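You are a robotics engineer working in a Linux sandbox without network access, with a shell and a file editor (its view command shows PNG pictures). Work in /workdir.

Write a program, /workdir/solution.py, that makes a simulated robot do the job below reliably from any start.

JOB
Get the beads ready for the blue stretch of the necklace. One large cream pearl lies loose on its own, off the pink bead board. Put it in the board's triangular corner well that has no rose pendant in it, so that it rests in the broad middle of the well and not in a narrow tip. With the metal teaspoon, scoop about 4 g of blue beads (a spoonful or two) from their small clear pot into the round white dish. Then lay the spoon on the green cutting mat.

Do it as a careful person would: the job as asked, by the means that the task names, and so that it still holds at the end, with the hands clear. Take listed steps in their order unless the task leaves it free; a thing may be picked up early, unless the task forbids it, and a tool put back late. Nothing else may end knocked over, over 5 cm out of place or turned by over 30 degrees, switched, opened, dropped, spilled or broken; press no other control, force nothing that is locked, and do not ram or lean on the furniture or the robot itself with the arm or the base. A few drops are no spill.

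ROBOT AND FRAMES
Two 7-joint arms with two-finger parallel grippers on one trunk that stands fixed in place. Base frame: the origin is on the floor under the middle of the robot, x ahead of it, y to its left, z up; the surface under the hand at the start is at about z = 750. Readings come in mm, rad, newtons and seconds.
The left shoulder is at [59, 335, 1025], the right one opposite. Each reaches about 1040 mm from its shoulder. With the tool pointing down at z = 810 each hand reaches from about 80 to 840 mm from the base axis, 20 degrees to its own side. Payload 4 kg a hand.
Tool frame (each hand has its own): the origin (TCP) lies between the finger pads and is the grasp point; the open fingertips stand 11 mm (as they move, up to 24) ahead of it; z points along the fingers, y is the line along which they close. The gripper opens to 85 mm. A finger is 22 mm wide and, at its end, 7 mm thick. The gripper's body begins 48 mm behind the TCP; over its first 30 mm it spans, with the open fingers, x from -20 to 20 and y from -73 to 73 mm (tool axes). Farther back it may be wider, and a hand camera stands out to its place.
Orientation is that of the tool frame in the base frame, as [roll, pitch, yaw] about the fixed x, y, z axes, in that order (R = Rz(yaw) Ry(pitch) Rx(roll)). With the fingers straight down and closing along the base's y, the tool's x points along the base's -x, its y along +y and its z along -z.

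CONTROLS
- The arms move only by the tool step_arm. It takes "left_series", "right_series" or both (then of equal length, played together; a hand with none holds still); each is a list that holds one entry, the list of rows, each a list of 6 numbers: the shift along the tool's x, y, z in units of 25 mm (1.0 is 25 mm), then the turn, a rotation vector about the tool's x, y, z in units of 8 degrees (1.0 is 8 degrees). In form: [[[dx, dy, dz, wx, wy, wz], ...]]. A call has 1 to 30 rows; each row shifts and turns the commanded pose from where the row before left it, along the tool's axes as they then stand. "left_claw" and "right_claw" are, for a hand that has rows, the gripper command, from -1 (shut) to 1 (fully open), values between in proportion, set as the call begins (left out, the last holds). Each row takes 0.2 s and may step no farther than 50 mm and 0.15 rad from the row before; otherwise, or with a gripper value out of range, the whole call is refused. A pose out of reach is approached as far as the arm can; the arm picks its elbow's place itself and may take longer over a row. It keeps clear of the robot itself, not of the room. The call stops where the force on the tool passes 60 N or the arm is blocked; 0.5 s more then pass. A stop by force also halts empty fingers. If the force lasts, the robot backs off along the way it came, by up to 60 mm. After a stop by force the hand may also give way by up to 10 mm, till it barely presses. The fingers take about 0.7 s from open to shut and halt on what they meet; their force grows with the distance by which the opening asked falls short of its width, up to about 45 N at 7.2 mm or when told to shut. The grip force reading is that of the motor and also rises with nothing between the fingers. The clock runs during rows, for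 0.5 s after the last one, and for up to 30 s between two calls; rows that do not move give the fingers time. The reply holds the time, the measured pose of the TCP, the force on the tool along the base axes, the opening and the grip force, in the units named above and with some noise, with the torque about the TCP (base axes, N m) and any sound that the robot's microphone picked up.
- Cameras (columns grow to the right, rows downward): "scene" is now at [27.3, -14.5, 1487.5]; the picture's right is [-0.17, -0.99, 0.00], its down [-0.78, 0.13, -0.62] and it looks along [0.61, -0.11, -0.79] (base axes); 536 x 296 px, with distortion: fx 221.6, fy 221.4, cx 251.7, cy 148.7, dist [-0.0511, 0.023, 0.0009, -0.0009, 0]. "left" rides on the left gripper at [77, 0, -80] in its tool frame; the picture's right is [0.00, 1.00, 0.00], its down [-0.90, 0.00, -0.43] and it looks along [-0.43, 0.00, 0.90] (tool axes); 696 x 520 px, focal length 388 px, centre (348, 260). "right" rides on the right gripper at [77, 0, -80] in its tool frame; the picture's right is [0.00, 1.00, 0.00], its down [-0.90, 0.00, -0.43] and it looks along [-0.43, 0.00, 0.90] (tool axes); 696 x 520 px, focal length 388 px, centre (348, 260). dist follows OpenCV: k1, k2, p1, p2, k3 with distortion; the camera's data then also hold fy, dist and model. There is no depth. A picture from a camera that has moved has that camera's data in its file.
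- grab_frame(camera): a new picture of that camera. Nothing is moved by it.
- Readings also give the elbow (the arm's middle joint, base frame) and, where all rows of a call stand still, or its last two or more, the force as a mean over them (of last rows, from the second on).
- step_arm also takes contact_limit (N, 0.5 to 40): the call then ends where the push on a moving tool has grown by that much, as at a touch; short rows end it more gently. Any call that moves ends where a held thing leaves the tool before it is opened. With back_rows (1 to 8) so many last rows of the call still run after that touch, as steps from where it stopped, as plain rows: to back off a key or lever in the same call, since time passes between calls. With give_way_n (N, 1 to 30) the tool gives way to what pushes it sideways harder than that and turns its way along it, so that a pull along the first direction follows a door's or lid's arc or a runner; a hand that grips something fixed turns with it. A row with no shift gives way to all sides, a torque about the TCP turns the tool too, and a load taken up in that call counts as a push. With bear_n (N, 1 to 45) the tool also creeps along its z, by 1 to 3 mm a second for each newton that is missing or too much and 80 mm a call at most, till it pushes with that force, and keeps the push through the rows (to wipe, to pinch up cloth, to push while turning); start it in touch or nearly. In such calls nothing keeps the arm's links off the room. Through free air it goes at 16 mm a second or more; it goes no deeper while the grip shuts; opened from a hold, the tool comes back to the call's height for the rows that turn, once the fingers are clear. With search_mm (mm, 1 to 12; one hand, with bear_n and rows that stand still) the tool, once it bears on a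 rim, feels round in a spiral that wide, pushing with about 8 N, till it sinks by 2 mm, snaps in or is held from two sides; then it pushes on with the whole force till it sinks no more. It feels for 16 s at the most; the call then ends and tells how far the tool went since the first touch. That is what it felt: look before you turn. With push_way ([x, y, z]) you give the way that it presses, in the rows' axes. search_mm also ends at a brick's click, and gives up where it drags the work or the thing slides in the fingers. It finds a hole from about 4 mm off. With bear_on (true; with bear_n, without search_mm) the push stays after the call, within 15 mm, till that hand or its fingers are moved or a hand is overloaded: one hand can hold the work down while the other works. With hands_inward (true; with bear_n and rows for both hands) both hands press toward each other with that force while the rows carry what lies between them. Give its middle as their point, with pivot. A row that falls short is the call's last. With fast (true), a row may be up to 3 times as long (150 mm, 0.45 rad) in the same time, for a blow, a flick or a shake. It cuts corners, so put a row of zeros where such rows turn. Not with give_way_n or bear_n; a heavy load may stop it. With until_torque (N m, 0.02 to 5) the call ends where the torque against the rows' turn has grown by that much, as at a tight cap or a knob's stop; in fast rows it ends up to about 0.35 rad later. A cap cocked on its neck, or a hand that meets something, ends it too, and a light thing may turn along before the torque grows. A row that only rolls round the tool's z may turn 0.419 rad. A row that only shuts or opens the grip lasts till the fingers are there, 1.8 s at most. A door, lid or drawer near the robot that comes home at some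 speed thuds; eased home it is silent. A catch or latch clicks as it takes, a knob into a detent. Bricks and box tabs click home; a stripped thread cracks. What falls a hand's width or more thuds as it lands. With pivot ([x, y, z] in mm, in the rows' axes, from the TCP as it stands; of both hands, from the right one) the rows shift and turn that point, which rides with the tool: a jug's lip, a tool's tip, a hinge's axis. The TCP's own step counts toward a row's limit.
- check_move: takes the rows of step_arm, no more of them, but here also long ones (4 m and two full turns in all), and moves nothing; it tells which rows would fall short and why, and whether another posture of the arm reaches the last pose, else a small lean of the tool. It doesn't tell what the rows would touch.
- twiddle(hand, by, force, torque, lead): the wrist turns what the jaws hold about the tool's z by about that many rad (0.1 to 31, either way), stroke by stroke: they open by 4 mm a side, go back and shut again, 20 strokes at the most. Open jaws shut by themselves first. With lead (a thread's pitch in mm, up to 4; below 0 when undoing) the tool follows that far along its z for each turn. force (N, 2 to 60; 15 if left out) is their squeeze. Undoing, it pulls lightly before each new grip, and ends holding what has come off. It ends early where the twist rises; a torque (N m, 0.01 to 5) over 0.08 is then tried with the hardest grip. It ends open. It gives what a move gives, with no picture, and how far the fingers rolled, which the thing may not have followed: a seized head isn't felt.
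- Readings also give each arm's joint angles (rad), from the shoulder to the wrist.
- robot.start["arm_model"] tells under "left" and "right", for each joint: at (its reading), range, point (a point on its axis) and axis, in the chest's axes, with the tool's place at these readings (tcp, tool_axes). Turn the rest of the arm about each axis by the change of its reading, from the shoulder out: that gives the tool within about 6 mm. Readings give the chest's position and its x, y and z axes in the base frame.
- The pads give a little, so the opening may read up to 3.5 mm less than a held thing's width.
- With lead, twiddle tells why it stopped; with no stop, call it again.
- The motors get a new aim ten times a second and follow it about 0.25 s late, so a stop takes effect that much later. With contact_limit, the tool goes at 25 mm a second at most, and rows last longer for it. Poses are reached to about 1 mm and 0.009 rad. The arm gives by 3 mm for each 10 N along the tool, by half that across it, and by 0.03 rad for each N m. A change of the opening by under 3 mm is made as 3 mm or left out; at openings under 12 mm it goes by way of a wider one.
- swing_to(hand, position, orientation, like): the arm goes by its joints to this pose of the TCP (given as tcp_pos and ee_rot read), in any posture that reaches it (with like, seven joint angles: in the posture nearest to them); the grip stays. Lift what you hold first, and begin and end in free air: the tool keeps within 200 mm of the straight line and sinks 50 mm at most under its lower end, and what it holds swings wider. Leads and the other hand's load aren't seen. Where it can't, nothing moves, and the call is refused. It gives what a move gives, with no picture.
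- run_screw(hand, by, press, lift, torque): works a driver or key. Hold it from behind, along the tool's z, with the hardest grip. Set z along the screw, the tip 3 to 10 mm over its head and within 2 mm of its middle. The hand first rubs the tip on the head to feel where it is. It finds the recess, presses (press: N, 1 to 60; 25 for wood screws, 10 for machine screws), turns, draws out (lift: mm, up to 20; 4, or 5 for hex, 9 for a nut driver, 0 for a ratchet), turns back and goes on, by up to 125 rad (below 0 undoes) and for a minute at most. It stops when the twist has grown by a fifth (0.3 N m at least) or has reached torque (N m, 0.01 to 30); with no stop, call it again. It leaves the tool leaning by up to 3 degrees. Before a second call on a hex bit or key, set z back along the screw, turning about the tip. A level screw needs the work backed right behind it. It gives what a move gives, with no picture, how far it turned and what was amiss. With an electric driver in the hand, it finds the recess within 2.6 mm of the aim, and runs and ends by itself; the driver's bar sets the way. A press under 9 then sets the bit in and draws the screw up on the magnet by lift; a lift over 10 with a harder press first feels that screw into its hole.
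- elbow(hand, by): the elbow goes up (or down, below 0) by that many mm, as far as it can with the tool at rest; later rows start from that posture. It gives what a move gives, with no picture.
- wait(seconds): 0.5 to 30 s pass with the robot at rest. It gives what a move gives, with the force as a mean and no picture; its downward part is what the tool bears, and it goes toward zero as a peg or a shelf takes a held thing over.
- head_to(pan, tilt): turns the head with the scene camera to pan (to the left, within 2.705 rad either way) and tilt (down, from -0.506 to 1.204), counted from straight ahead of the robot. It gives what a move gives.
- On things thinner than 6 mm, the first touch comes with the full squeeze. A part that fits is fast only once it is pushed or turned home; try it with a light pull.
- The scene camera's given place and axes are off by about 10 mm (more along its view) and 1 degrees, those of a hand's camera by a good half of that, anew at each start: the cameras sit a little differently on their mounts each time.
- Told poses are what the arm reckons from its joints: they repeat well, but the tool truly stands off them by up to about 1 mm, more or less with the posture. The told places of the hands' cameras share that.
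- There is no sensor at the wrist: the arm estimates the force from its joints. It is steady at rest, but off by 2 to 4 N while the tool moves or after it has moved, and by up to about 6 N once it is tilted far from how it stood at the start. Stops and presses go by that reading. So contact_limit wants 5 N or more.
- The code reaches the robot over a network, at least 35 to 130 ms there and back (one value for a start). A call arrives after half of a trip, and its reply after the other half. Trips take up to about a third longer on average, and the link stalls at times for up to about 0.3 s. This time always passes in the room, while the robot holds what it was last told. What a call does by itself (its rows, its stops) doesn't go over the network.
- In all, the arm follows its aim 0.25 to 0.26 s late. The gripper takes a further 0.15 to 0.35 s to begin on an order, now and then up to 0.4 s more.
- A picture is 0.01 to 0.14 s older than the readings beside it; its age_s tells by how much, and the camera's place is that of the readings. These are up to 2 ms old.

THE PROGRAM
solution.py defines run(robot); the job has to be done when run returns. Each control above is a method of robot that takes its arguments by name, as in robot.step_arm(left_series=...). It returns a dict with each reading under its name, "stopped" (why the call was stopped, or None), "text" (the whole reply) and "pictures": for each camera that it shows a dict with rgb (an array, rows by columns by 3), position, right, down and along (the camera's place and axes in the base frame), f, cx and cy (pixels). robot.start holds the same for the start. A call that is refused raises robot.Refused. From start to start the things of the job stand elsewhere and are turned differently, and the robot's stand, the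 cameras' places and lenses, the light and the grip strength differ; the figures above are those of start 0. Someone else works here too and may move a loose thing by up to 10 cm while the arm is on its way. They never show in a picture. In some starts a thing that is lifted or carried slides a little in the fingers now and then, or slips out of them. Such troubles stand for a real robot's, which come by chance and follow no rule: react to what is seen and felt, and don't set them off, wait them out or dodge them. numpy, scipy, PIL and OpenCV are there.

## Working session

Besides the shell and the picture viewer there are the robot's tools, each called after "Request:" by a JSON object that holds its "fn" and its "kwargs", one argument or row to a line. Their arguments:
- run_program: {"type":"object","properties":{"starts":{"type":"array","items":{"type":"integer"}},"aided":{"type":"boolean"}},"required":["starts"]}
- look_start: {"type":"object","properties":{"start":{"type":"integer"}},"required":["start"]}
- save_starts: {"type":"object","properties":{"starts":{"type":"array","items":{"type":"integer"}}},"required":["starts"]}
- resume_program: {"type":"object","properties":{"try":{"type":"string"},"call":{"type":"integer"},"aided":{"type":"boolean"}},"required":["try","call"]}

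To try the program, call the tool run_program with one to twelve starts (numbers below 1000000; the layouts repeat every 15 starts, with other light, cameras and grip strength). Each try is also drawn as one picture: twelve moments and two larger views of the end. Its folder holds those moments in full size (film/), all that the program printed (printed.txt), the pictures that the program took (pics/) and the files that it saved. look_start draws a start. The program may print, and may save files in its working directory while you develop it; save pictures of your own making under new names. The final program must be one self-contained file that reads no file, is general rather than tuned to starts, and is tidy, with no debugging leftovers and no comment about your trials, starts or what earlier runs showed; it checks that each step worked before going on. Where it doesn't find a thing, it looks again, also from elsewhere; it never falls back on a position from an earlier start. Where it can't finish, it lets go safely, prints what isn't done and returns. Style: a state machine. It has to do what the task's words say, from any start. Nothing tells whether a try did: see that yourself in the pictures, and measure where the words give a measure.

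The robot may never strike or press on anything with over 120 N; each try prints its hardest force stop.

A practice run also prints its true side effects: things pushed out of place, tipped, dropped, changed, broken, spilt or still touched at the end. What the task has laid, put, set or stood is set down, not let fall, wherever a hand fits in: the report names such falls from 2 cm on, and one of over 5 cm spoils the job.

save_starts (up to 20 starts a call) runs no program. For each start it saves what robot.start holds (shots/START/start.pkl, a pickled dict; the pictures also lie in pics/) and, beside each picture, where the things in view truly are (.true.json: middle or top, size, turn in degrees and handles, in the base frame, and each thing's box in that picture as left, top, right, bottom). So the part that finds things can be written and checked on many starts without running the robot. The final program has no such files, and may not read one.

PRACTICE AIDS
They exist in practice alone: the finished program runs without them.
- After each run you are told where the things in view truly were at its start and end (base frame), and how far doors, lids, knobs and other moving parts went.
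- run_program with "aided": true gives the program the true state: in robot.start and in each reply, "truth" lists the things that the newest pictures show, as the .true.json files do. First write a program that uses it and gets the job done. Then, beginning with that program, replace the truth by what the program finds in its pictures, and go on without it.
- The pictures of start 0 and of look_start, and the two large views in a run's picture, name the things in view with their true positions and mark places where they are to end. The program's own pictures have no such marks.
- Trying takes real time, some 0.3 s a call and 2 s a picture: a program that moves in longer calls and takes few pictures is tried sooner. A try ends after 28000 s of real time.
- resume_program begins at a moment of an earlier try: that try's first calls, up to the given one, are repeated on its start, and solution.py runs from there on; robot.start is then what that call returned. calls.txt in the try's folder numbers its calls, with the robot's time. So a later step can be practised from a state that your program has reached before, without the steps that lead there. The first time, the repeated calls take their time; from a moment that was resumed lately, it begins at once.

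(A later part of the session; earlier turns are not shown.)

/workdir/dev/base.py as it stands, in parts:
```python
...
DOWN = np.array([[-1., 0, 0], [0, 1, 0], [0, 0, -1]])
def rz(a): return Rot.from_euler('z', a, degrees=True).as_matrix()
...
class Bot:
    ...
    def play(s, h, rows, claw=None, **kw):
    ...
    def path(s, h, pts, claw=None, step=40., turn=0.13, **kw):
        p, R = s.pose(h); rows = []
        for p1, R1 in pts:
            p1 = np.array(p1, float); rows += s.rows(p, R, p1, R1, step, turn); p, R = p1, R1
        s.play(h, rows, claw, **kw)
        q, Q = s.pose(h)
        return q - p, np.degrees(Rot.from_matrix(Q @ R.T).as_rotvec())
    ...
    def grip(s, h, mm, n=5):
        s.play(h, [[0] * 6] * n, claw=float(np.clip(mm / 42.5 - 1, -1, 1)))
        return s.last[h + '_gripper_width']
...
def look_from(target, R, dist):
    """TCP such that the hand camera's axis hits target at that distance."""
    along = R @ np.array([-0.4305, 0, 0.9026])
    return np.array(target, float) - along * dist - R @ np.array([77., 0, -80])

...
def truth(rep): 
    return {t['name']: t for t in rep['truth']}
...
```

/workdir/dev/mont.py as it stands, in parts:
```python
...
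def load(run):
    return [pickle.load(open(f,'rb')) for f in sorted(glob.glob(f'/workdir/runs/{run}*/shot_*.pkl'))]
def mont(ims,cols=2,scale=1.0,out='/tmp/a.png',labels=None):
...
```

View /tmp/a.png

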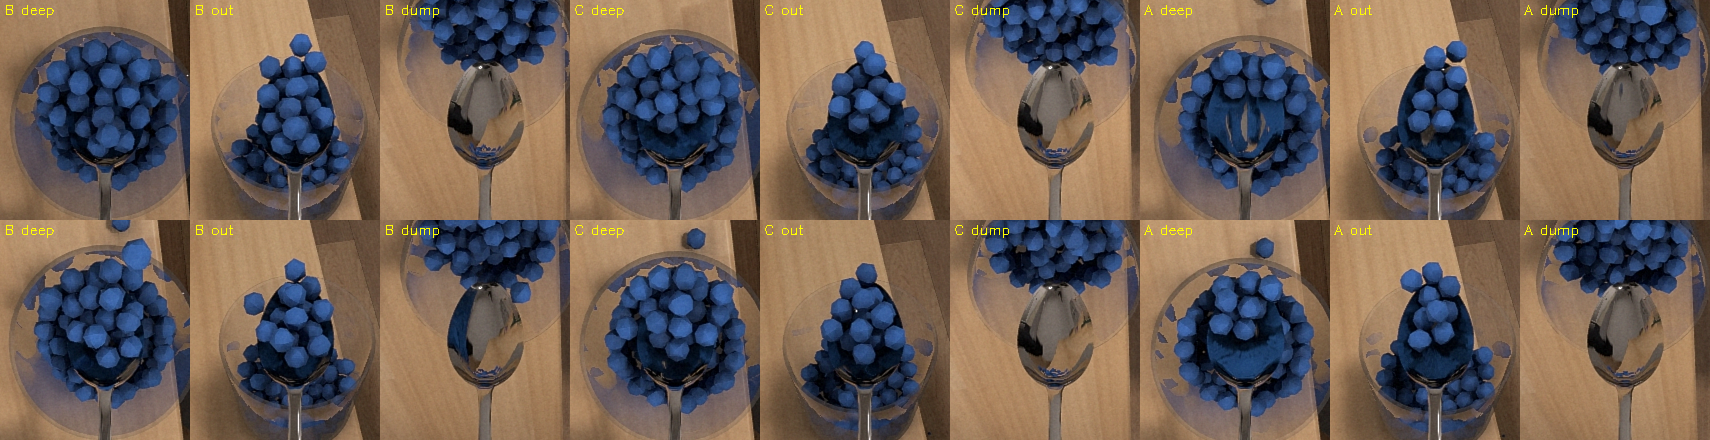

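```bash
cd /workdir && cat runs/016_start6/printed.txt | cut -c1-220 | tail -40; cat dev/mont.py; cat runs/016_start6/calls.txt | head -20 | cut -c1-150
```

```text
[-1.18101761  1.32830681 -1.39382037  1.42892774  0.50851802  1.38979818
  1.58237386] 0.0003656766214598141
  stopped: stopped in row 7 (left hand): the force on the tool changed by as much as was asked; the c
grip 7.6 27.0 [-0.38766318  0.21135564  0.45126266] {'name': 'teaspoon', 'centre': [462.0, 337.0, 757.0], 'size': [140.0, 29.0, 14.0], 'yaw': -96.0, 'tilt': 0, 'foot_top_z': [750.0, 764.0], 'handles': [[464.0, 356.0, 757
(array([-2.44272094, -0.34715068,  0.18557644]), array([-0.24089717,  0.02004642, -0.20423008]))
(array([-0.14272094,  0.65284932, -0.11442356]), array([-0.22148748,  0.1289549 , -0.23412095]))
B deep pot [354.0, -183.0, 780.0] 0 tilt 36 (array([ 38.3,  -0.2, -17. ]), 7.6)
B out pot [354.0, -183.0, 780.0] 0 tilt 2 (array([ 38.2,   0.2, -17.4]), 7.6)
B dump pot [354.0, -183.0, 780.0] 0 tilt 71 (array([ 37.7,  -0.3, -17.3]), 7.6)
C deep pot [354.0, -188.0, 780.0] 0 tilt 37 (array([ 37.2,  -0.4, -17.4]), 7.6)
C out pot [354.0, -188.0, 780.0] 0 tilt 2 (array([ 37.3,  -0. , -17.5]), 7.6)
C dump pot [354.0, -188.0, 780.0] 0 tilt 70 (array([ 37.8,  -0.3, -17.4]), 7.6)
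A deep pot [353.0, -190.0, 780.0] 0 tilt 37 (array([ 37.5,  -0.5, -17.3]), 7.6)
A out pot [353.0, -190.0, 780.0] 0 tilt 2 (array([ 38. ,   0.6, -17.5]), 7.6)
A dump pot [353.0, -190.0, 780.0] 0 tilt 70 (array([ 38. ,   0. , -16.9]), 7.6)
B deep pot [351.0, -196.0, 780.0] 0 tilt 37 (array([ 38.3,  -0.3, -16.9]), 7.6)
B out pot [351.0, -196.0, 780.0] 0 tilt 2 (array([ 37.8,   0.5, -17. ]), 7.6)
B dump pot [351.0, -196.0, 780.0] 0 tilt 71 (array([ 37.8,   0.1, -17.2]), 7.6)
C deep pot [351.0, -201.0, 780.0] 0 tilt 36 (array([ 37.8,  -0.4, -17.2]), 7.6)
C out pot [351.0, -201.0, 780.0] 0 tilt 2 (array([ 37.8,  -0.2, -17.4]), 7.6)
C dump pot [351.0, -201.0, 780.0] 0 tilt 70 (array([ 37.6,  -0.5, -17.6]), 7.6)
A deep pot [350.0, -204.0, 780.0] 0 tilt 36 (array([ 38.3,  -0. , -17.3]), 7.6)
A out pot [350.0, -204.0, 780.0] 0 tilt 2 (array([ 37.9,  -0.5, -17.9]), 7.6)
A dump pot [350.0, -204.0, 780.0] 0 tilt 71 (array([ 38.2,  -0.4, -17.6]), 7.6)
import sys,glob,pickle,cv2,numpy as np
def load(run):
    return [pickle.load(open(f,'rb')) for f in sorted(glob.glob(f'/workdir/runs/{run}*/shot_*.pkl'))]
def mont(ims,cols=2,scale=1.0,out='/tmp/a.png',labels=None):
    ims=[cv2.resize(i,None,fx=scale,fy=scale,interpolation=cv2.INTER_AREA if scale<1 else cv2.INTER_CUBIC) for i in ims]
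    H=max(i.shape[0] for i in ims);W=max(i.shape[1] for i in ims)
    rows=(len(ims)+cols-1)//cols
    M=np.zeros((rows*H,cols*W,3),np.uint8)
    for k,i in enumerate(ims):
        i=np.ascontiguousarray(i[...,::-1])
        if labels: cv2.putText(i,labels[k],(4,14),0,0.45,(0,255,255),1)
        M[k//cols*H:k//cols*H+i.shape[0],k%cols*W:k%cols*W+i.shape[1]]=i
    cv2.imwrite(out,M)
if __name__=='__main__':
    S=load(sys.argv[1]); cols=int(sys.argv[2]); sc=float(sys.argv[3])
    sel=sys.argv[4] if len(sys.argv)>4 else ''
    idx=[i for i,s in enumerate(S) if any(x in s['tag'] for x in sel.split(','))]
    crop=eval(sys.argv[5]) if len(sys.argv)>5 else None
    f=(lambda a:a[crop[1]:crop[3],crop[0]:crop[2]]) if crop else (lambda a:a)
    mont([f(S[i]['rgb']) for i in idx],cols,sc,labels=[f"{i} {S[i]['tag']}" for i in idx])
1 2.9 s step_arm
2 7.2 s swing_to
3 8.6 s step_arm
4 11.2 s wait
5 13.3 s step_arm
6 15.3 s step_arm
7 16.1 s step_arm
8 18.2 s step_arm
9 20.2 s step_arm
10 23.3 s step_arm
11 24.1 s step_arm
12 26.0 s step_arm
13 32.1 s step_arm
14 32.2 s grab_frame
15 35.7 s step_arm
16 35.8 s grab_frame
17 39.3 s step_arm
18 39.4 s grab_frame
19 40.3 s step_arm
20 46.1 s step_arm
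```

```bash
cd /workdir && ls shots/0 shots/0/pics; cat > /tmp/m.py <<'E'
import sys; sys.path.insert(0,'/workdir/dev')
from mont import *
ims=[];L=[]
for s in range(15):
    st=pickle.load(open(f'/workdir/shots/{s}/start.pkl','rb'))
    ims.append(st['pictures']['scene']['rgb']);L.append(str(s))
mont(ims,3,1.1,labels=L)
ims=[];L=[]
for s in [0,1,2,3,4,5]:
    st=pickle.load(open(f'/workdir/shots/{s}/start.pkl','rb'))
    for c in ['left','right']:
        ims.append(st['pictures'][c]['rgb']);L.append(f'{s} {c}')
mont(ims,4,0.68,out='/tmp/b.png',labels=L)
print(st.keys()); print(st['pictures']['scene'].keys(), st['pictures']['left'].keys())
E
python3 /tmp/m.py
```

```text
shots/0:
pics
start.pkl

shots/0/pics:
000_left.json
000_left.png
000_left.true.json
000_right.json
000_right.png
000_right.true.json
000_scene.json
000_scene.png
000_scene.true.json
dict_keys(['stopped', 'text', 'time', 'left_tcp_pos', 'left_ee_rot', 'left_contact_force', 'left_moment', 'left_gripper_width', 'left_gripper_force', 'left_joint angles', 'left_elbow', 'right_tcp_pos', 'right_ee_rot', 'right_contact_force', 'right_moment', 'right_gripper_width', 'right_gripper_force', 'right_joint angles', 'right_elbow', 'chest position', 'chest axes', 'head pan, tilt', 'pictures', 'arm_model'])
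dict_keys(['position', 'right', 'down', 'along', 'f', 'cx', 'cy', 'fy', 'dist', 'model', 'age_s', 'rgb']) dict_keys(['position', 'right', 'down', 'along', 'f', 'cx', 'cy', 'age_s', 'rgb'])
```

View /tmp/a.png

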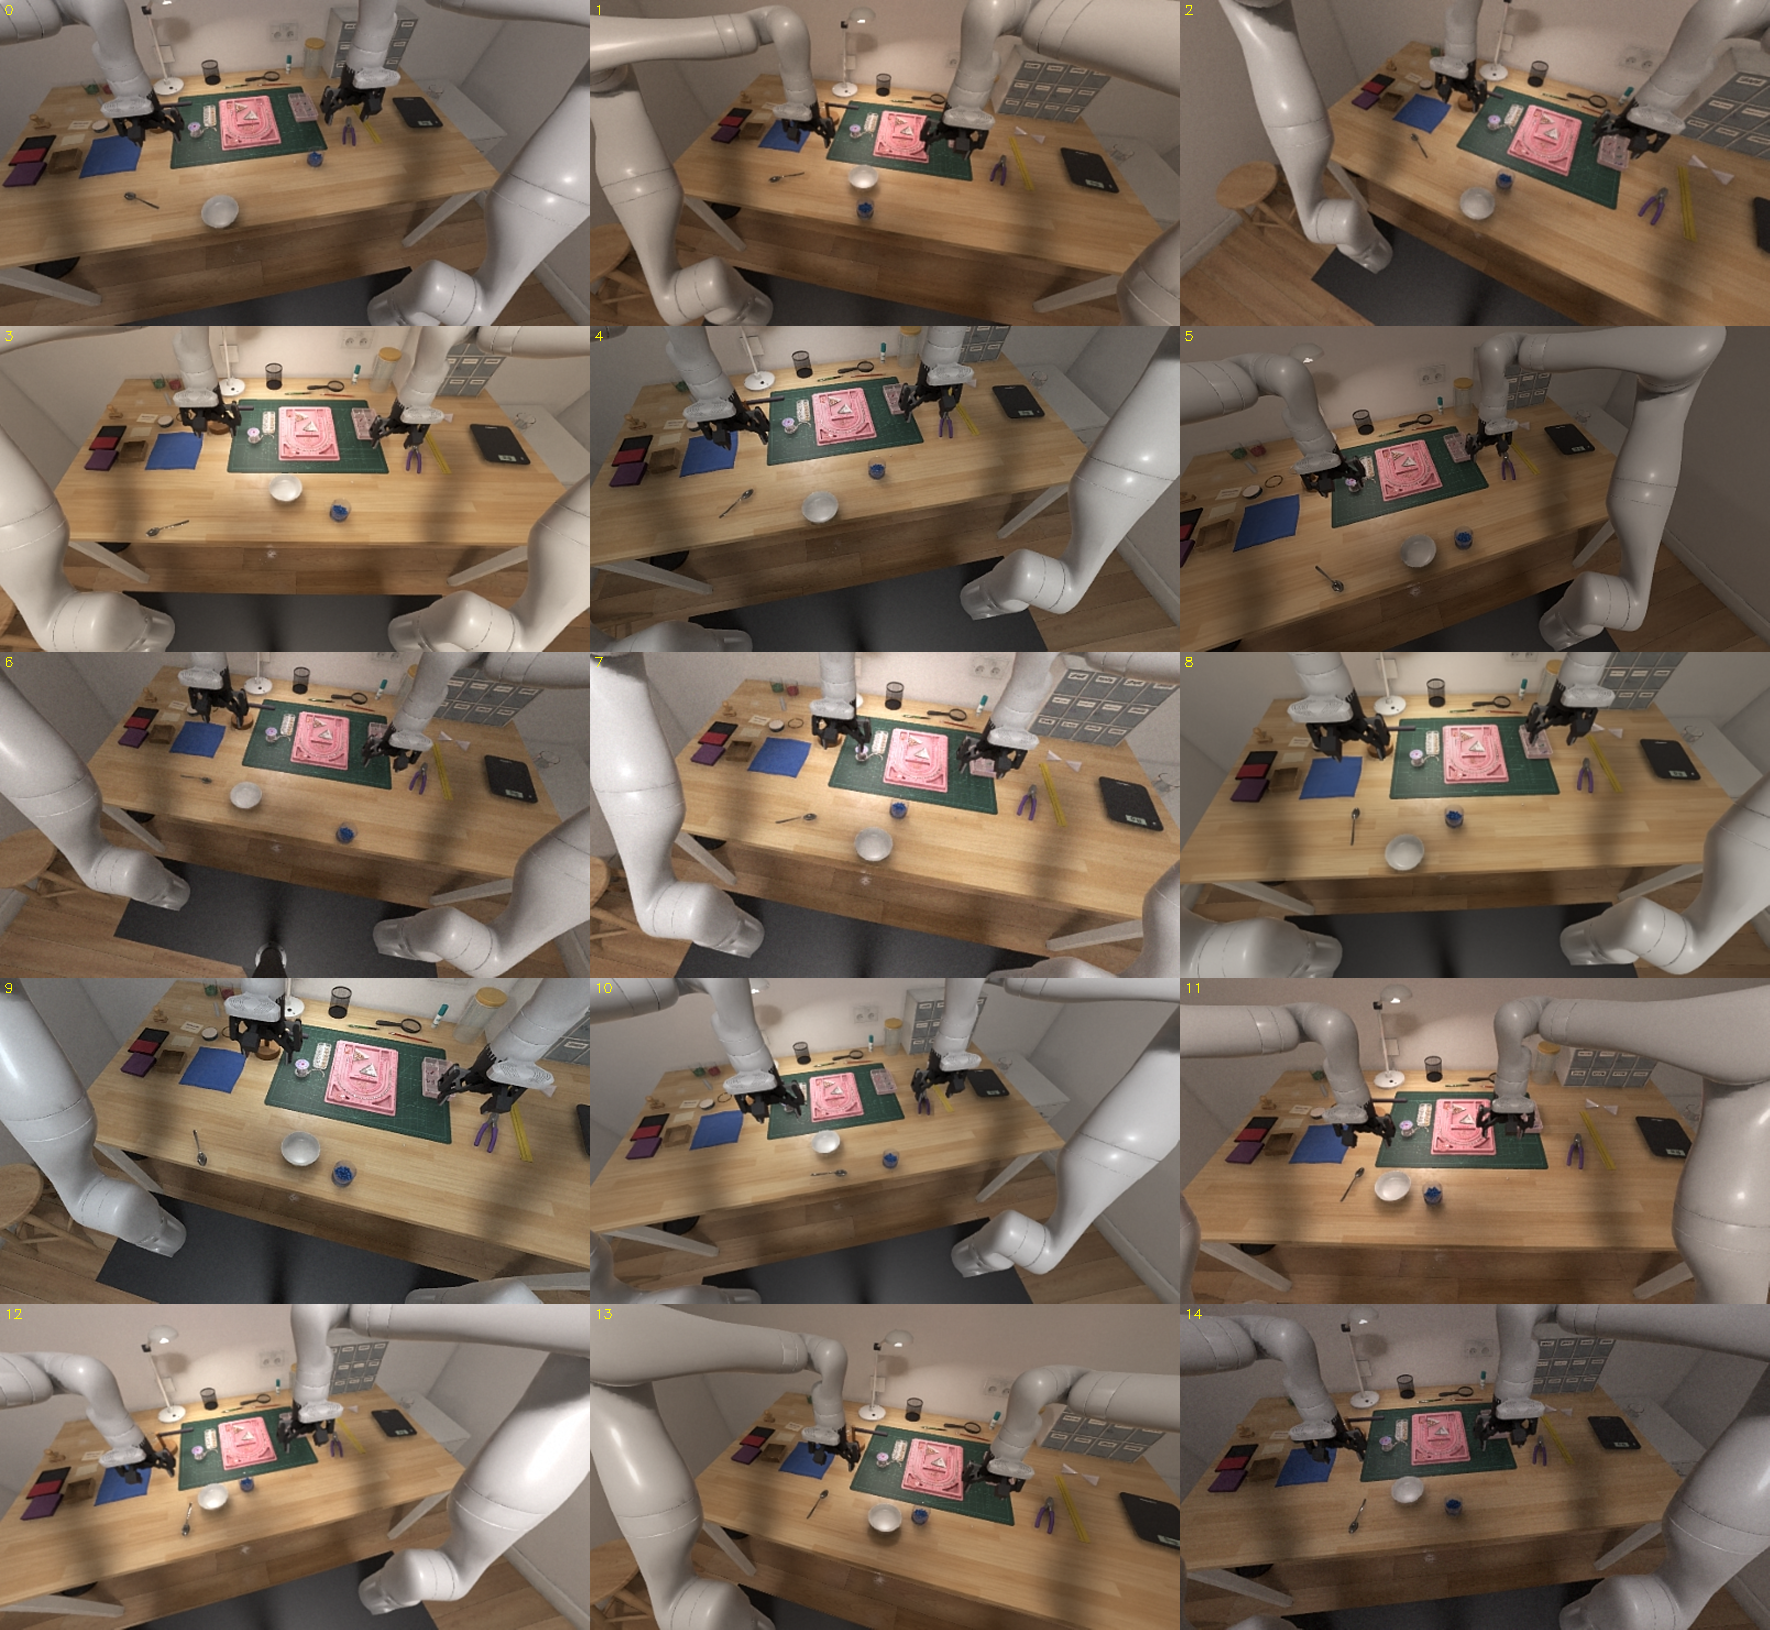

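View /tmp/b.png

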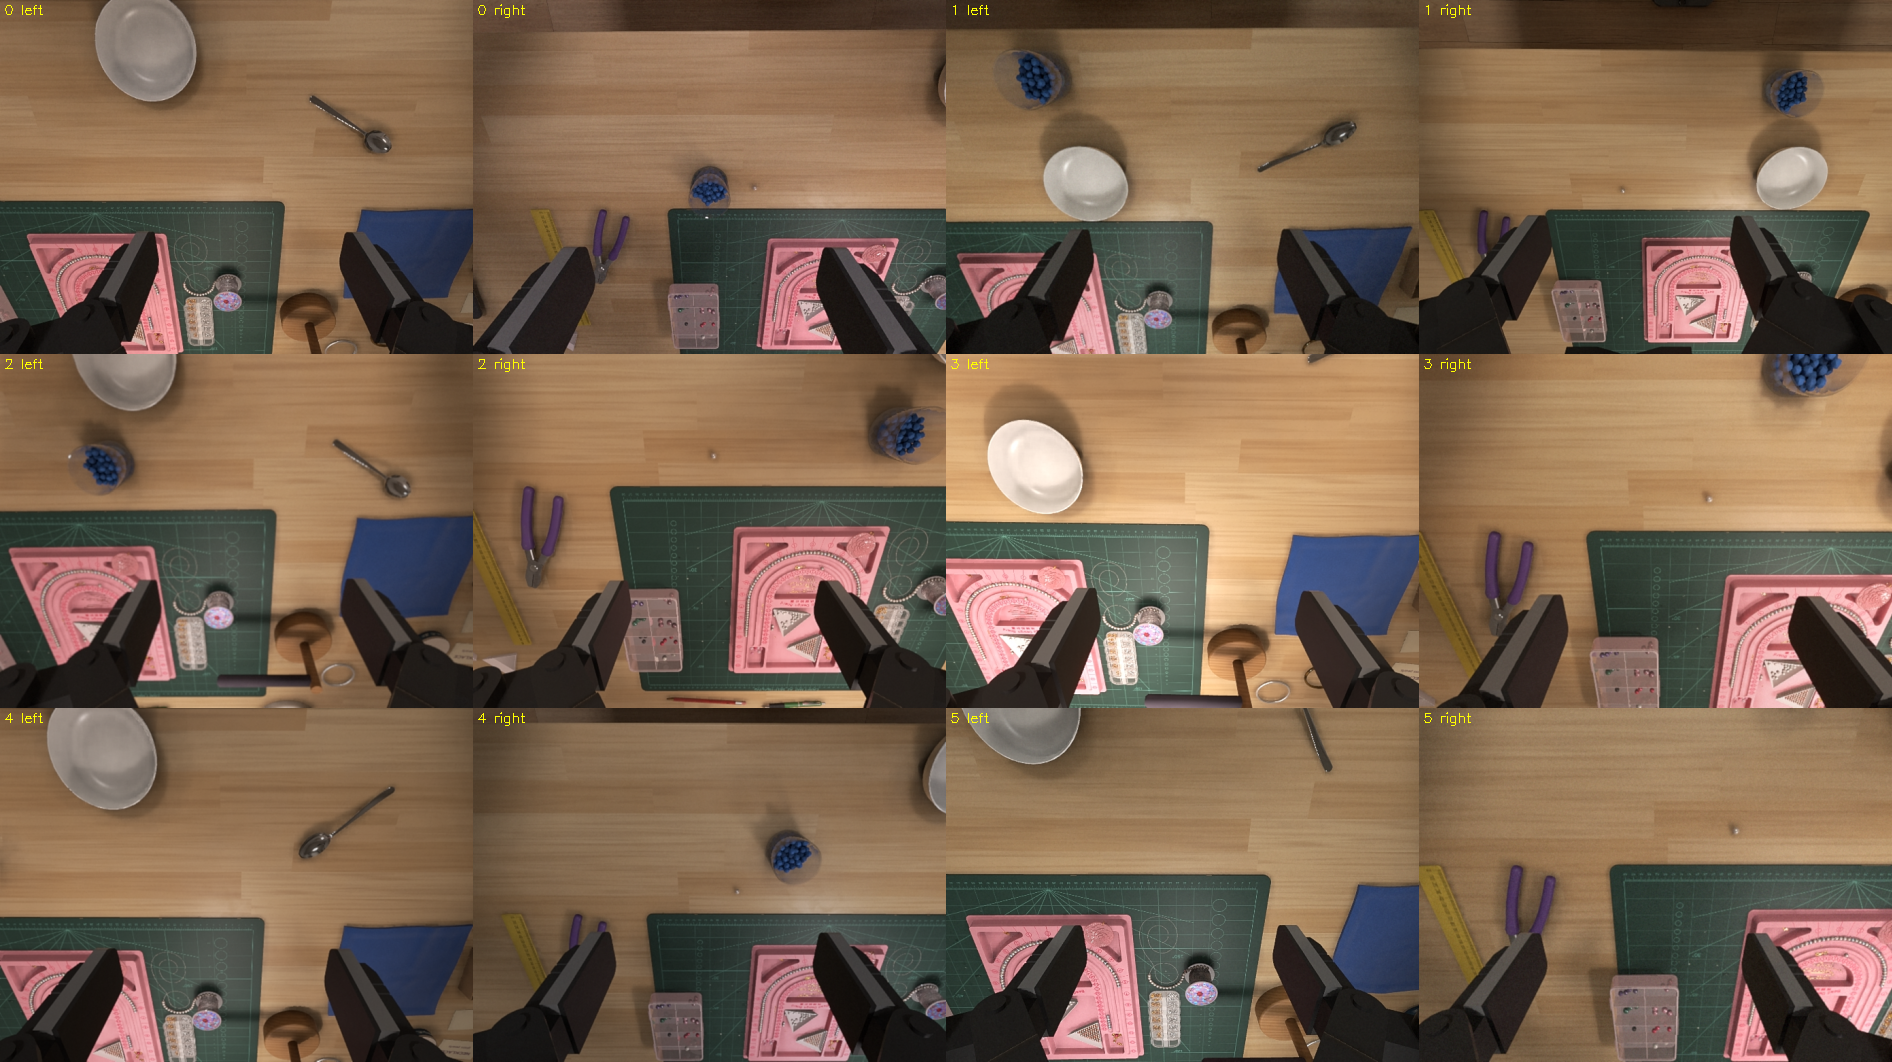

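```bash
cd /workdir && df -h . | tail -1; cat dev/reach.py | head -50; python3 - <<'E'
import json,pickle,numpy as np
t=json.load(open('shots/0/pics/000_scene.true.json'))
t=t if isinstance(t,list) else t.get('things',t)
for x in t:
    if any(k in x['name'] for k in ['pearl','well','mat','spoon','dish','pot','goal','board']): print(x)
print([x['name'] for x in t])
st=pickle.load(open('shots/0/start.pkl','rb'))
m=st['arm_model']['right']
for k,v in m.items(): print(k,np.round(v,3).tolist())
for s in range(0,15,3):
    st=pickle.load(open(f'shots/{s}/start.pkl','rb'))
    print(s,st['left_tcp_pos'],st['right_tcp_pos'],st['left_joint angles'],st['right_joint angles'],st['chest position'])
E
```

```text
/dev/vda        252G  1.7G   80G   3% /
import sys; sys.path.insert(0,'/workdir/dev')
from base import *
import json
SH={'left':np.array([60.,330,1025]),'right':np.array([60.,-330,1025])}
def ok(h,p,R,sw=50):
    z=R[:,2]; W=p-309.5*z; d=W-SH[h]; L=np.linalg.norm(d)
    if not 275<L<715: return False
    a=d/L; up=np.array([0,0,1.])-a[2]*a; up/=np.linalg.norm(up); out=np.cross(up,a)*(1 if h=='left' else -1)
    t=(420.8**2-314.4**2+L*L)/(2*L); r=np.sqrt(420.8**2-t*t)
    for s in np.radians([10,25,sw]):
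        E=SH[h]+a*t+r*(np.cos(s)*up+np.sin(s)*out)
        if np.arccos(np.clip((W-E)@z/314.4,-1,1))<1.95: return True
    return False
def layouts():
    for s in range(15):
        T={t['name']:t for t in json.load(open(f'/workdir/shots/{s}/pics/000_scene.true.json'))['things']}
        yield s,T
if __name__=='__main__':
  Y=list(range(-180,180,15))
  for al,th in ((45,70),(35,70),(45,55)):
    S=Spoon(al); print('al',al,'theta',th,'   yaws -180..165 step 15; grasp L | scoop L | scoop R')
    for s,T in layouts():
        sp=np.array(T['teaspoon']['centre']); pot=np.array(T['pot of blue beads']['centre'])*[1,1,0]
        g=''.join((('X' if abs((T['teaspoon']['yaw']-y+180)%360-180)<7.5 else '#') if all(ok('left',*S.pose(sp+70*uv(y)+[0,0,dz],y,0)) for dz in (0,70)) else ('x' if abs((T['teaspoon']['yaw']-y+180)%360-180)<7.5 else '.')) for y in Y)
        f=lambda h:''.join('#' if all(ok(h,*S.pose(pot+a*uv(y)+[0,0,750+z],y,pi)) for a,z,pi in ((-10,70,th),(-7,5,th),(24,8,45),(24,80,0))) else '.' for y in Y)
        print('%2d'%s,g,'|',f('left'),'|',f('right'),pot[:2])
{'name': '8 mm cream pearl bead', 'centre': [600.0, -210.0, 754.0], 'size': [8.0, 8.0, 8.0], 'yaw': -90.0, 'tilt': 0, 'foot_top_z': [750.0, 758.0]}
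{'name': 'bead board corner well', 'top': [744.0, -142.0, 755.0], 'size': [22.0, 22.0], 'yaw': -90.0}
{'name': 'teaspoon', 'centre': [517.0, 340.0, 757.0], 'size': [140.0, 29.0, 14.0], 'yaw': 59.0, 'tilt': 0, 'foot_top_z': [750.0, 764.0], 'handles': [[507.0, 323.0, 757.0]], 'box': [112, 175, 145, 190]}
{'name': 'pot of blue beads', 'centre': [591.0, -285.0, 780.0], 'size': [62.0, 60.0, 60.0], 'yaw': 110.0, 'tilt': 0, 'foot_top_z': [750.0, 810.0], 'box': [279, 132, 295, 152]}
{'name': 'sorting dish', 'centre': [424.0, 78.0, 766.0], 'size': [116.0, 113.0, 31.0], 'yaw': -162.0, 'tilt': 0, 'foot_top_z': [750.0, 781.0], 'box': [183, 177, 217, 208]}
{'name': 'cutting mat', 'centre': [868.0, -50.0, 751.0], 'size': [620.0, 450.0, 3.0], 'yaw': -90.0, 'tilt': 0, 'foot_top_z': [750.0, 753.0], 'box': [155, 79, 298, 154]}
['8 mm cream pearl bead', 'bead board corner well', 'teaspoon', 'pot of blue beads', 'sorting dish', 'cutting mat', 'rose pendant', 'beading line spool']
at [-0.709, 0.552, -1.386, 1.465, 0.541, 1.565, 2.492]
range [[-3.054, 3.054], [-2.199, 2.199], [-3.054, 3.054], [0.035, 2.531], [-3.054, 3.054], [-2.042, 2.042], [-3.054, 3.054]]
point [[60.0, -330.0, -128.4], [56.5, -334.1, 0.0], [136.0, -410.7, 179.2], [216.4, -478.2, 361.6], [379.2, -347.8, 363.7], [463.5, -283.7, 363.2], [463.4, -283.5, 195.7]]
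axis [[0.0, 0.0, 1.0], [0.651, 0.759, 0.0], [-0.398, 0.341, -0.852], [-0.516, 0.685, 0.515], [-0.797, -0.604, 0.006], [-0.604, 0.797, 0.0], [-0.0, -0.0, 1.0]]Traceback (most recent call last):
  File "<stdin>", line 9, in <module>
    return _wrapfunc(a, 'round', decimals=decimals, out=out)
    return _wrapit(obj, method, *args, **kwds)
    result = getattr(arr, method)(*args, **kwds)
numpy._core._exceptions._UFuncOutputCastingError: Cannot cast ufunc 'multiply' output from dtype('float64') to dtype('bool') with casting rule 'same_kind'
```

```bash
cd /workdir && python3 - <<'E'
import json,pickle,numpy as np,sys
sys.path.insert(0,'dev')
from mont import load
st=pickle.load(open('shots/0/start.pkl','rb'))
m=st['arm_model']['right']
print({k:v for k,v in m.items() if k not in('at','range','point','axis')})
for s in range(0,15,3):
    st=pickle.load(open(f'shots/{s}/start.pkl','rb'))
    print(s,st['left_tcp_pos'],st['right_tcp_pos'],st['left_joint angles'],st['right_joint angles'],st['chest position'])
for s in load('016')[:6]:
    print(s['tag'],s['rep']['left_joint angles'],s['rep']['left_elbow'])
print(s['rep']['text'])
E
cat dev/e2.py | head -40; ls runs/002_start0 runs/003_start0 | head -40
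```

```text
{'slides': [False, False, False, False, False, False, False], 'tcp': [463.4, -283.5, 53.7], 'tool_axes': [[-1.0, 0.0005, -0.0001], [0.0005, 1.0, 0.0003], [0.0001, 0.0003, -1.0]]}
0 [509.0, 189.9, 1031.4] [463.4, -283.6, 1078.4] [-0.194, 0.525, -0.826, 1.379, 0.382, 1.401, 2.515] [-0.709, 0.552, -1.386, 1.464, 0.541, 1.566, 2.492] [0.1, 0.0, 1024.8]
3 [512.6, 179.7, 1028.8] [521.5, -311.4, 981.1] [-0.058, 0.489, -0.614, 1.365, 0.279, 1.375, 2.587] [-0.552, 0.613, -0.991, 1.515, 0.524, 1.299, 2.644] [0.0, -0.1, 1024.9]
6 [486.7, 241.5, 1062.6] [496.2, -222.3, 977.9] [-0.058, 0.332, -0.372, 1.428, 0.12, 1.405, 2.827] [-0.394, 0.609, -1.047, 1.567, 0.543, 1.283, 2.409] [-0.1, 0.0, 1024.9]
9 [434.0, 152.4, 1078.0] [461.1, -288.6, 1021.1] [-0.016, 0.307, -0.632, 1.452, 0.182, 1.44, 2.524] [-0.745, 0.686, -1.491, 1.62, 0.688, 1.482, 2.346] [0.2, -0.0, 1024.6]
12 [488.9, 237.4, 984.5] [418.4, -190.7, 1074.3] [-0.264, 0.454, -0.7, 1.595, 0.307, 1.204, 2.644] [-0.293, 0.276, -0.867, 1.548, 0.213, 1.414, 2.552] [0.0, -0.0, 1024.8]
B deep [0.492, 0.862, -0.819, 1.496, 0.646, 0.962, 0.293] [341.8, 186.9, 1302.1]
B out [-0.105, 1.077, -1.059, 1.97, 0.724, 0.195, 0.585] [424.9, 376.9, 1229.0]
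B dump [1.007, 1.14, -0.602, 0.621, 0.737, 1.908, 0.422] [268.9, 12.0, 1204.0]
C deep [0.499, 0.878, -0.831, 1.473, 0.654, 0.983, 0.297] [345.0, 183.1, 1297.1]
C out [-0.091, 1.072, -1.049, 1.969, 0.745, 0.178, 0.557] [424.0, 372.1, 1230.9]
C dump [1.018, 1.154, -0.607, 0.583, 0.74, 1.925, 0.433] [267.1, 7.9, 1199.1]
time: 52.7
left_tcp_pos: [357.5, -161.7, 902.3]
left_ee_rot: [3.14, 0.468, -1.744]
left_contact_force: [1.0, -1.9, 1.0]
left_moment: [0.23, 0.29, 0.09]
left_gripper_width: 7.6
left_gripper_force: 27.0
left_joint angles: [1.018, 1.154, -0.607, 0.583, 0.74, 1.925, 0.433]
left_elbow: [267.1, 7.9, 1199.1]
right_tcp_pos: [480.9, -518.9, 1049.9]
right_ee_rot: [-3.142, 0.002, 3.14]
right_contact_force: [1.4, 0.4, -0.8]
right_moment: [-0.07, 0.27, -0.04]
right_gripper_width: 85.3
right_gripper_force: 0.0
right_joint angles: [-1.105, 0.702, -1.34, 1.36, 0.681, 1.587, 2.985]
right_elbow: [171.2, -572.9, 1349.9]
left joints allow a turn about the tool's z of: [2.618, -3.665]
chest position: [-0.1, 0.0, 1024.9]
chest axes: [[1.0, 0.0, 0.0], [0.0, 1.0, 0.0], [0.0, 0.0, 1.0]]
head pan, tilt: [0.187, 1.098]
def low(yaw, pitch):
    # tool pointing along yaw, pitch below the horizontal, camera underneath
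    return rz(yaw) @ ry(-(90-pitch)) @ DOWN
def cam_at(c, R): return np.array(c,float) - R @ np.array([77.,0,-80])
def run(robot):
    b = Bot(robot)
    T = {t['name']: t for t in robot.start['truth']}
    pot = np.array(T['pot of blue beads']['centre']); sp = np.array(T['teaspoon']['centre'])
    yaw = T['teaspoon']['yaw']
    # spoon side view
    a = yaw-90; u = np.array([np.cos(np.radians(a)), np.sin(np.radians(a)), 0])
    R = low(a, 45)
    c = sp - 140*u; c[2] = 900
    print(b.go('left', cam_at(c,R), R))
    c[2] = 790
    print(b.go('left', cam_at(c,R), R, step=20)); b.shot('left','spoon_side')
    c[2] = 900
    print(b.go('left', cam_at(c,R), R)); b.shot('left','spoon_side2')
    # pot side view
    R = low(0, 42); c = pot - [170,0,0]; c[2] = 900
    print(b.go('right', cam_at(c,R), R)); b.shot('right','pot_side0')
    c[2] = 795
    print(b.go('right', cam_at(c,R), R, step=20)); b.shot('right','pot_side')
    c[2] = 950
    print(b.go('right', cam_at(c,R), R))
    R = rz(-40) @ low(0,75)
    print(b.go('right', look_from([720,-800,770], R, 300), R)); b.shot('right','scale')
    print([ (t['name'], t.get('centre'), t.get('size')) for t in b.last['truth']])
    print(robot.check_move(right_series=[[[0,0,-2,0,0,0],[-20,0,0,0,0,0]]]))
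runs/002_start0:
calls.txt
film
film.png
pics
printed.txt
shot_000_pot_top.pkl
shot_001_well_top.pkl
shot_002_well_top2.pkl
shot_003_well3.pkl
shot_004_board.pkl
shot_005_spoon_top.pkl
shot_006_spoon_obl.pkl
shot_007_shut.pkl
shot_008_w20.pkl
solution.py

runs/003_start0:
calls.txt
film
film.png
pics
printed.txt
shot_000_spoon_side.pkl
shot_001_spoon_side2.pkl
shot_002_pot_side0.pkl
shot_003_pot_side.pkl
shot_004_scale.pkl
solution.py
```

```bash
cd /workdir && python3 dev/mont.py 002 3 0.9 well,board,shut,w20
```

```text
(no output)
```

View /tmp/a.png

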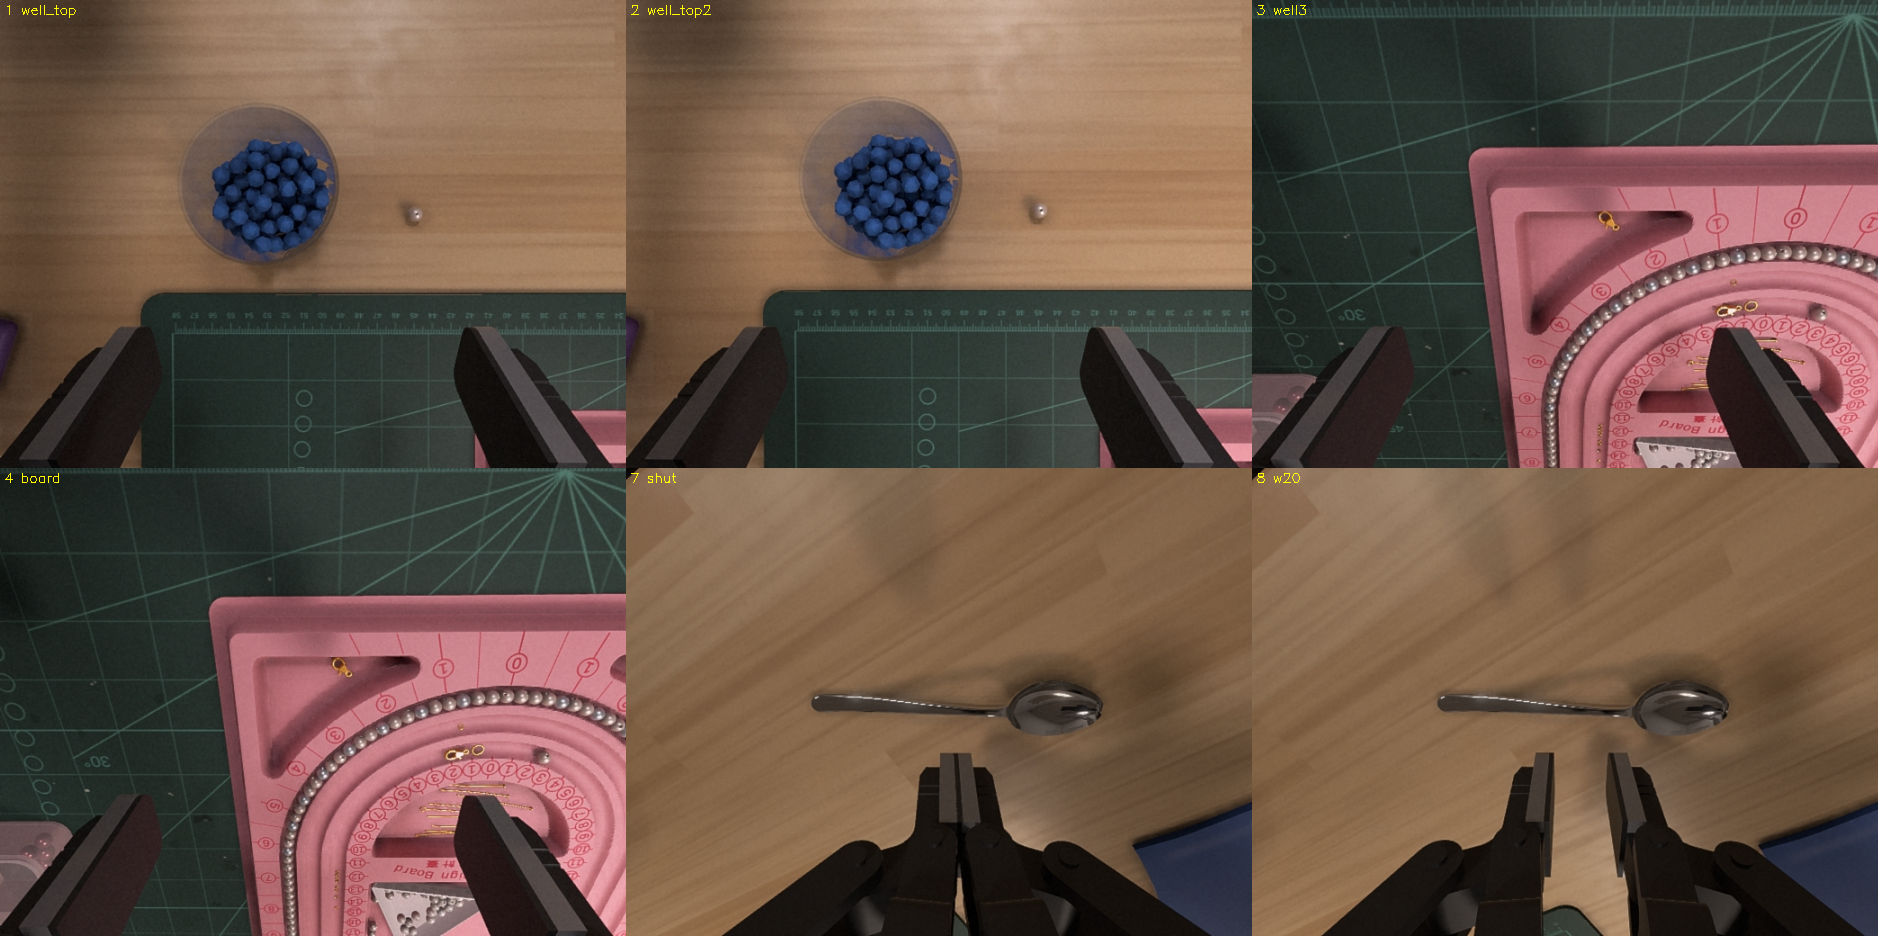

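```bash
cd /workdir && grep -h -A6 "check\|would\|short" runs/00*/printed.txt runs/01*/printed.txt | cut -c1-700 | head -30; cat runs/016_start6/pics/*left.json | head -c 600; ls runs/016_start6/pics | head
```

```text
{'stopped': None, 'text': 'right hand would fall short: row 2 (row 2: joint 4, 7 at its end (1 is at the shoulder); short by 438.0 mm and 0.0 rad; no clear posture reaches the last pose from here)', 'right hand would fall short': 'row 2 (row 2: joint 4, 7 at its end (1 is at the shoulder); short by 438.0 mm and 0.0 rad; no clear posture reaches the last pose from here)', 'truth': [{'name': '8 mm cream pearl bead', 'centre': [600.0, -210.0, 754.0], 'size': [8.0, 8.0, 8.0], 'yaw': -90.0, 'tilt': 0, 'foot_top_z': [750.0, 758.0]}, {'name': 'bead board corner well', 'top': [744.0, -142.0, 755.0], 'size': [22.0, 22.0], 'yaw': -90.0}, {'name': 'teaspoon', 'centre': [565.0, 414.0, 757.0], 'size': [1
--
right hand out of reach, approached as far as the arm can: row 1 (row 1: joint 4 at its end (1 is at the shoulder); short by 25.0 mm and 0.105 rad)
right joints allow a turn about the tool's z of: [6.109, -1.396]
chest position: [-0.1, -0.1, 1024.8]
chest axes: [[1.0, 0.0, 0.0], [0.0, 1.0, 0.0], [0.0, 0.0, 1.0]]
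head pan, tilt: [-0.199, 1.018]
--
  ! left hand out of reach, approached as far as the arm can: row 7 (row 7: joint 6 at its end (1 is at the shoulder); short by 14.0 mm and 0.122 rad)
B (array([ 37.6,  -0.1, -17.4]), 7.8, 32.9, 22.8)
  ! left hand out of reach, approached as far as the arm can: row 2 (row 2: joint 6 at its end (1 is at the shoulder); short by 3.0 mm and 0.017 rad)
B (array([ 36.9,   0.4, -17.4]), 7.8, 32.8, 23.9)
B (array([ 32.8,  -0.2, -19.6]), 7.8, 32.7, 29.5)
  ! left hand out of reach, approached as far as the arm can: row 11 (row 11: joint 6 at its end (1 is at the shoulder); short by 11.0 mm and 0.122 rad)
C (array([ 27.4,   0.3, -21.2]), 7.0, 32.6, 32.9)
  ! left hand out of reach, approached as far as the arm can: row 1 (row 1: joint 6 at its end (1 is at the shoulder); short by 3.0 mm and 0.052 rad)
C (array([ 28.3,  -0.4, -20.7]), 7.0, 32.6, 33.8)
C (array([ 27.3,   0.3, -20.8]), 7.0, 32.7, 39.4)
A (array([ 27.7,   0.5, -20.4]), 7.0, 33.1, 42.8)
A (array([ 21.3,   0.4, -20.9]), 6.7, 31.9, 48.6)
A (array([ 20.7,   0.8, -20.9]), 6.7, 32.9, 52.0)
  ! left hand out of reach, approached as far as the arm can: row 11 (row 11: joint 6 at its end (1 is at the shoulder); short by 3.0 mm and 0.035 rad)
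B (array([ 18.9,   0.4, -21.6]), 6.7, 32.5, 55.5)
  ! left hand out of reach, approached as far as the arm can: row 2 (row 2: joint 6 at its end (1 is at the shoulder); short by 6.0 mm and 0.052 rad)
B (array([ 18.7,   0.6, -21.5]), 6.7, 31.7, 56.7)
B (array([ 18.3,   0.4, -21.5]), 6.7, 31.8, 62.6)
{"position": [410.4, 241.1, 1142.6], "right": [0.0006, 1.0, 0.0001], "down": [0.9031, -0.0006, 0.4294], "along": [0.4294, -0.0001, -0.9031], "f": 387.6, "cx": 348.0, "cy": 260.0, "age_s": 0.066}{"position": [351.9, -195.4, 939.3], "right": [-0.9861, 0.1661, -0.0058], "down": [0.1558, 0.936, 0.3155], "along": [0.0579, 0.3102, -0.9489], "f": 387.6, "cx": 348.0, "cy": 260.0, "age_s": 0.077}{"position": [369.5, -95.0, 943.0], "right": [-0.9839, 0.1788, 0.009], "down": [0.1658, 0.9284, -0.3327], "along": [-0.0678, -0.3258, -0.943], "f": 387.6, "cx": 348.0, "cy": 260.0, "age_s": 0.069}{"position": [000_left.json
000_left.png
000_right.json
000_right.png
000_scene.json
000_scene.png
019_left.json
019_left.png
021_left.json
021_left.png
```

```bash
mkdir -p /workdir/src && cd /workdir && cat > src/a_head.py <<'E'
"""Put the loose pearl into the bead board's empty corner well, spoon about 4 g of blue
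beads into the dish and lay the spoon on the cutting mat.

Lengths are in mm and angles in degrees, in the robot's base frame, unless noted.
A pose is a pair (position, rotation matrix).
"""
import itertools

import cv2
import numpy as np
from scipy import ndimage, optimize
from scipy.spatial.transform import Rotation

TABLE = 750.0
MAT_TOP = TABLE + 3.0
UP = np.array([0.0, 0.0, 1.0])
CAMERA_MOUNT = np.array([77.0, 0.0, -80.0])
FINGER_TIP = 24.0
FINGER_HALF_WIDTH = 11.0
FULLY_OPEN = 85.0


class Setback(Exception):
    """A step did not work out; the state machine decides how to go on."""


# ---------------------------------------------------------------- geometry

def turned(axis, degrees):
    return Rotation.from_euler(axis, degrees, degrees=True).as_matrix()


def heading(yaw):
    return np.array([np.cos(np.radians(yaw)), np.sin(np.radians(yaw)), 0.0])


def bearing(vector):
    return float(np.degrees(np.arctan2(vector[1], vector[0])))


def wrapped(degrees):
    return (degrees + 180.0) % 360.0 - 180.0


def at_height(point, z):
    return np.array([point[0], point[1], z], float)


def gap(a, b):
    """Distance between two points, seen from above."""
    return float(np.hypot(a[0] - b[0], a[1] - b[1]))


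def tool_frame(yaw, pitch=90.0):
    """Fingers point toward yaw, pitch below the horizontal, with the camera on that side."""
    return turned("z", yaw) @ turned("y", pitch - 90.0) @ np.diag([1.0, -1.0, -1.0])


def raised(pose, by):
    return pose[0] + by * UP, pose[1]


def between(first, last, count):
    """Evenly spaced poses on the straight way from one pose to another, without the first."""
    turn = Rotation.from_matrix(first[1].T @ last[1]).as_rotvec()
    return [(first[0] + (last[0] - first[0]) * k / count,
             first[1] @ Rotation.from_rotvec(turn * k / count).as_matrix())
            for k in range(1, count + 1)]


def subdivided(start, poses, step, turn):
    """The way from start through poses, in steps of at most step mm and turn rad."""
    way = []
    for pose in poses:
        angle = Rotation.from_matrix(start[1].T @ pose[1]).magnitude()
        count = max(np.linalg.norm(pose[0] - start[0]) / step, angle / turn)
        way += between(start, pose, max(1, int(np.ceil(count))))
        start = pose
    return way


def rows_along(start, poses):
    """step_arm rows that lead from start through poses, one row each."""
    rows = []
    for pose in poses:
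        shift = start[1].T @ (pose[0] - start[0]) / 25.0
        turn = Rotation.from_matrix(start[1].T @ pose[1]).as_rotvec(degrees=True) / 8.0
        rows.append([float(value) for value in (*shift, *turn)])
        start = pose
    return rows


E
cat > dev/hook.py <<'E'


# ------------------------------------------------ development only
import pickle as _pickle
_n = [0]
def dump(view, tag, extra=None):
    d = dict(view.raw); d['tag'] = tag; d.update(extra or {})
    _pickle.dump(d, open(f'shot_{_n[0]:03d}_{tag}.pkl', 'wb')); _n[0] += 1
E
cat > dev/e20.py <<'E'
def run(robot):
    b = Bot(robot)
    T = lambda n: np.array((lambda t: t.get('centre', t.get('top')))(TR[n]))
    TR = truth(robot.start)
    def go(h, p, R, claw=None, **kw):
        e = b.go(h, p, R, claw, **kw); b.play(h, [[0]*6])
    def shot(h, tag):
        pic = b.shot(h, tag); TR.update(truth(pic))
    for h, s in (('left', 1), ('right', -1)):
        go(h, [407, s * 200, 1110], DOWN)
    for h in ('left', 'right'): shot(h, 'survey')
    mat = T('cutting mat')
    for h, s in (('left', 1), ('right', -1)):
        t = mat + [-180, s * 200, 2]
        for k, (yaw, d, off) in enumerate(((0, 280, (0, 0, 0)), (-85, 220, (0, 0, 0)), (-170, 220, (0, 0, 0)), (-85, 280, (-40, -s * 50, 0)), (0, 200, (0, -s * 40, 0)))):
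            R = rz(yaw) @ DOWN
            go(h, look_from(t + off, R, d), R); shot(h, f'cal{k}')
        if h == 'left': go(h, [450, 420, 1050], DOWN)
    h = 'right'
    w = T('bead board corner well')
    go(h, w + [-20, 0, 75], DOWN); shot(h, 'well')
    go(h, w + [-20, 80, 85], DOWN); shot(h, 'wells')
    p = T('8 mm cream pearl bead')
    go(h, p + [0, 0, 110], DOWN, claw=-0.3); shot(h, 'pearl_hi')
    p = T('8 mm cream pearl bead')
    go(h, p + [0, 0, 45], DOWN, step=20, claw=-0.5); shot(h, 'pearl_lo')
    p = T('8 mm cream pearl bead')
    g = np.array([p[0], p[1], 774.])
    b.go(h, g + [0, 0, 5], DOWN, step=10)
    b.go(h, g + [0, 0, -6], DOWN, step=2, contact_limit=6)
    z0 = b.pose(h)[0][2]
    b.go(h, b.pose(h)[0] + [0, 0, 0.8]); shot(h, 'pearl_at')
    print('touch', z0, b.pose(h)[0], 'grip', b.grip(h, 3), b.last[h + '_gripper_force'])
    go(h, g + [0, 0, 30], DOWN, step=10); shot(h, 'pearl_held')
    print('held', b.last[h + '_gripper_width'], T('8 mm cream pearl bead') - b.pose(h)[0])
    gw = np.array([w[0], w[1], 779.])
    go(h, gw + [0, 0, 25], DOWN, step=25); shot(h, 'over')
    b.go(h, gw + [0, 0, 6], DOWN, step=8)
    b.go(h, gw + [0, 0, -6], DOWN, step=2, contact_limit=6)
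    print('well touch', b.pose(h)[0] - gw, b.last[h + '_gripper_width'])
    b.go(h, b.pose(h)[0] + [0, 0, 1.0])
    print(b.grip(h, 12.5)); shot(h, 'released')
    go(h, gw + [0, 0, 25], DOWN, step=8)
    go(h, w + [-20, 0, 75], DOWN); shot(h, 'well_after')
    print('final', T('8 mm cream pearl bead') - w)
E
cat dev/base.py dev/e20.py > solution.py
```

```text
(no output)
```

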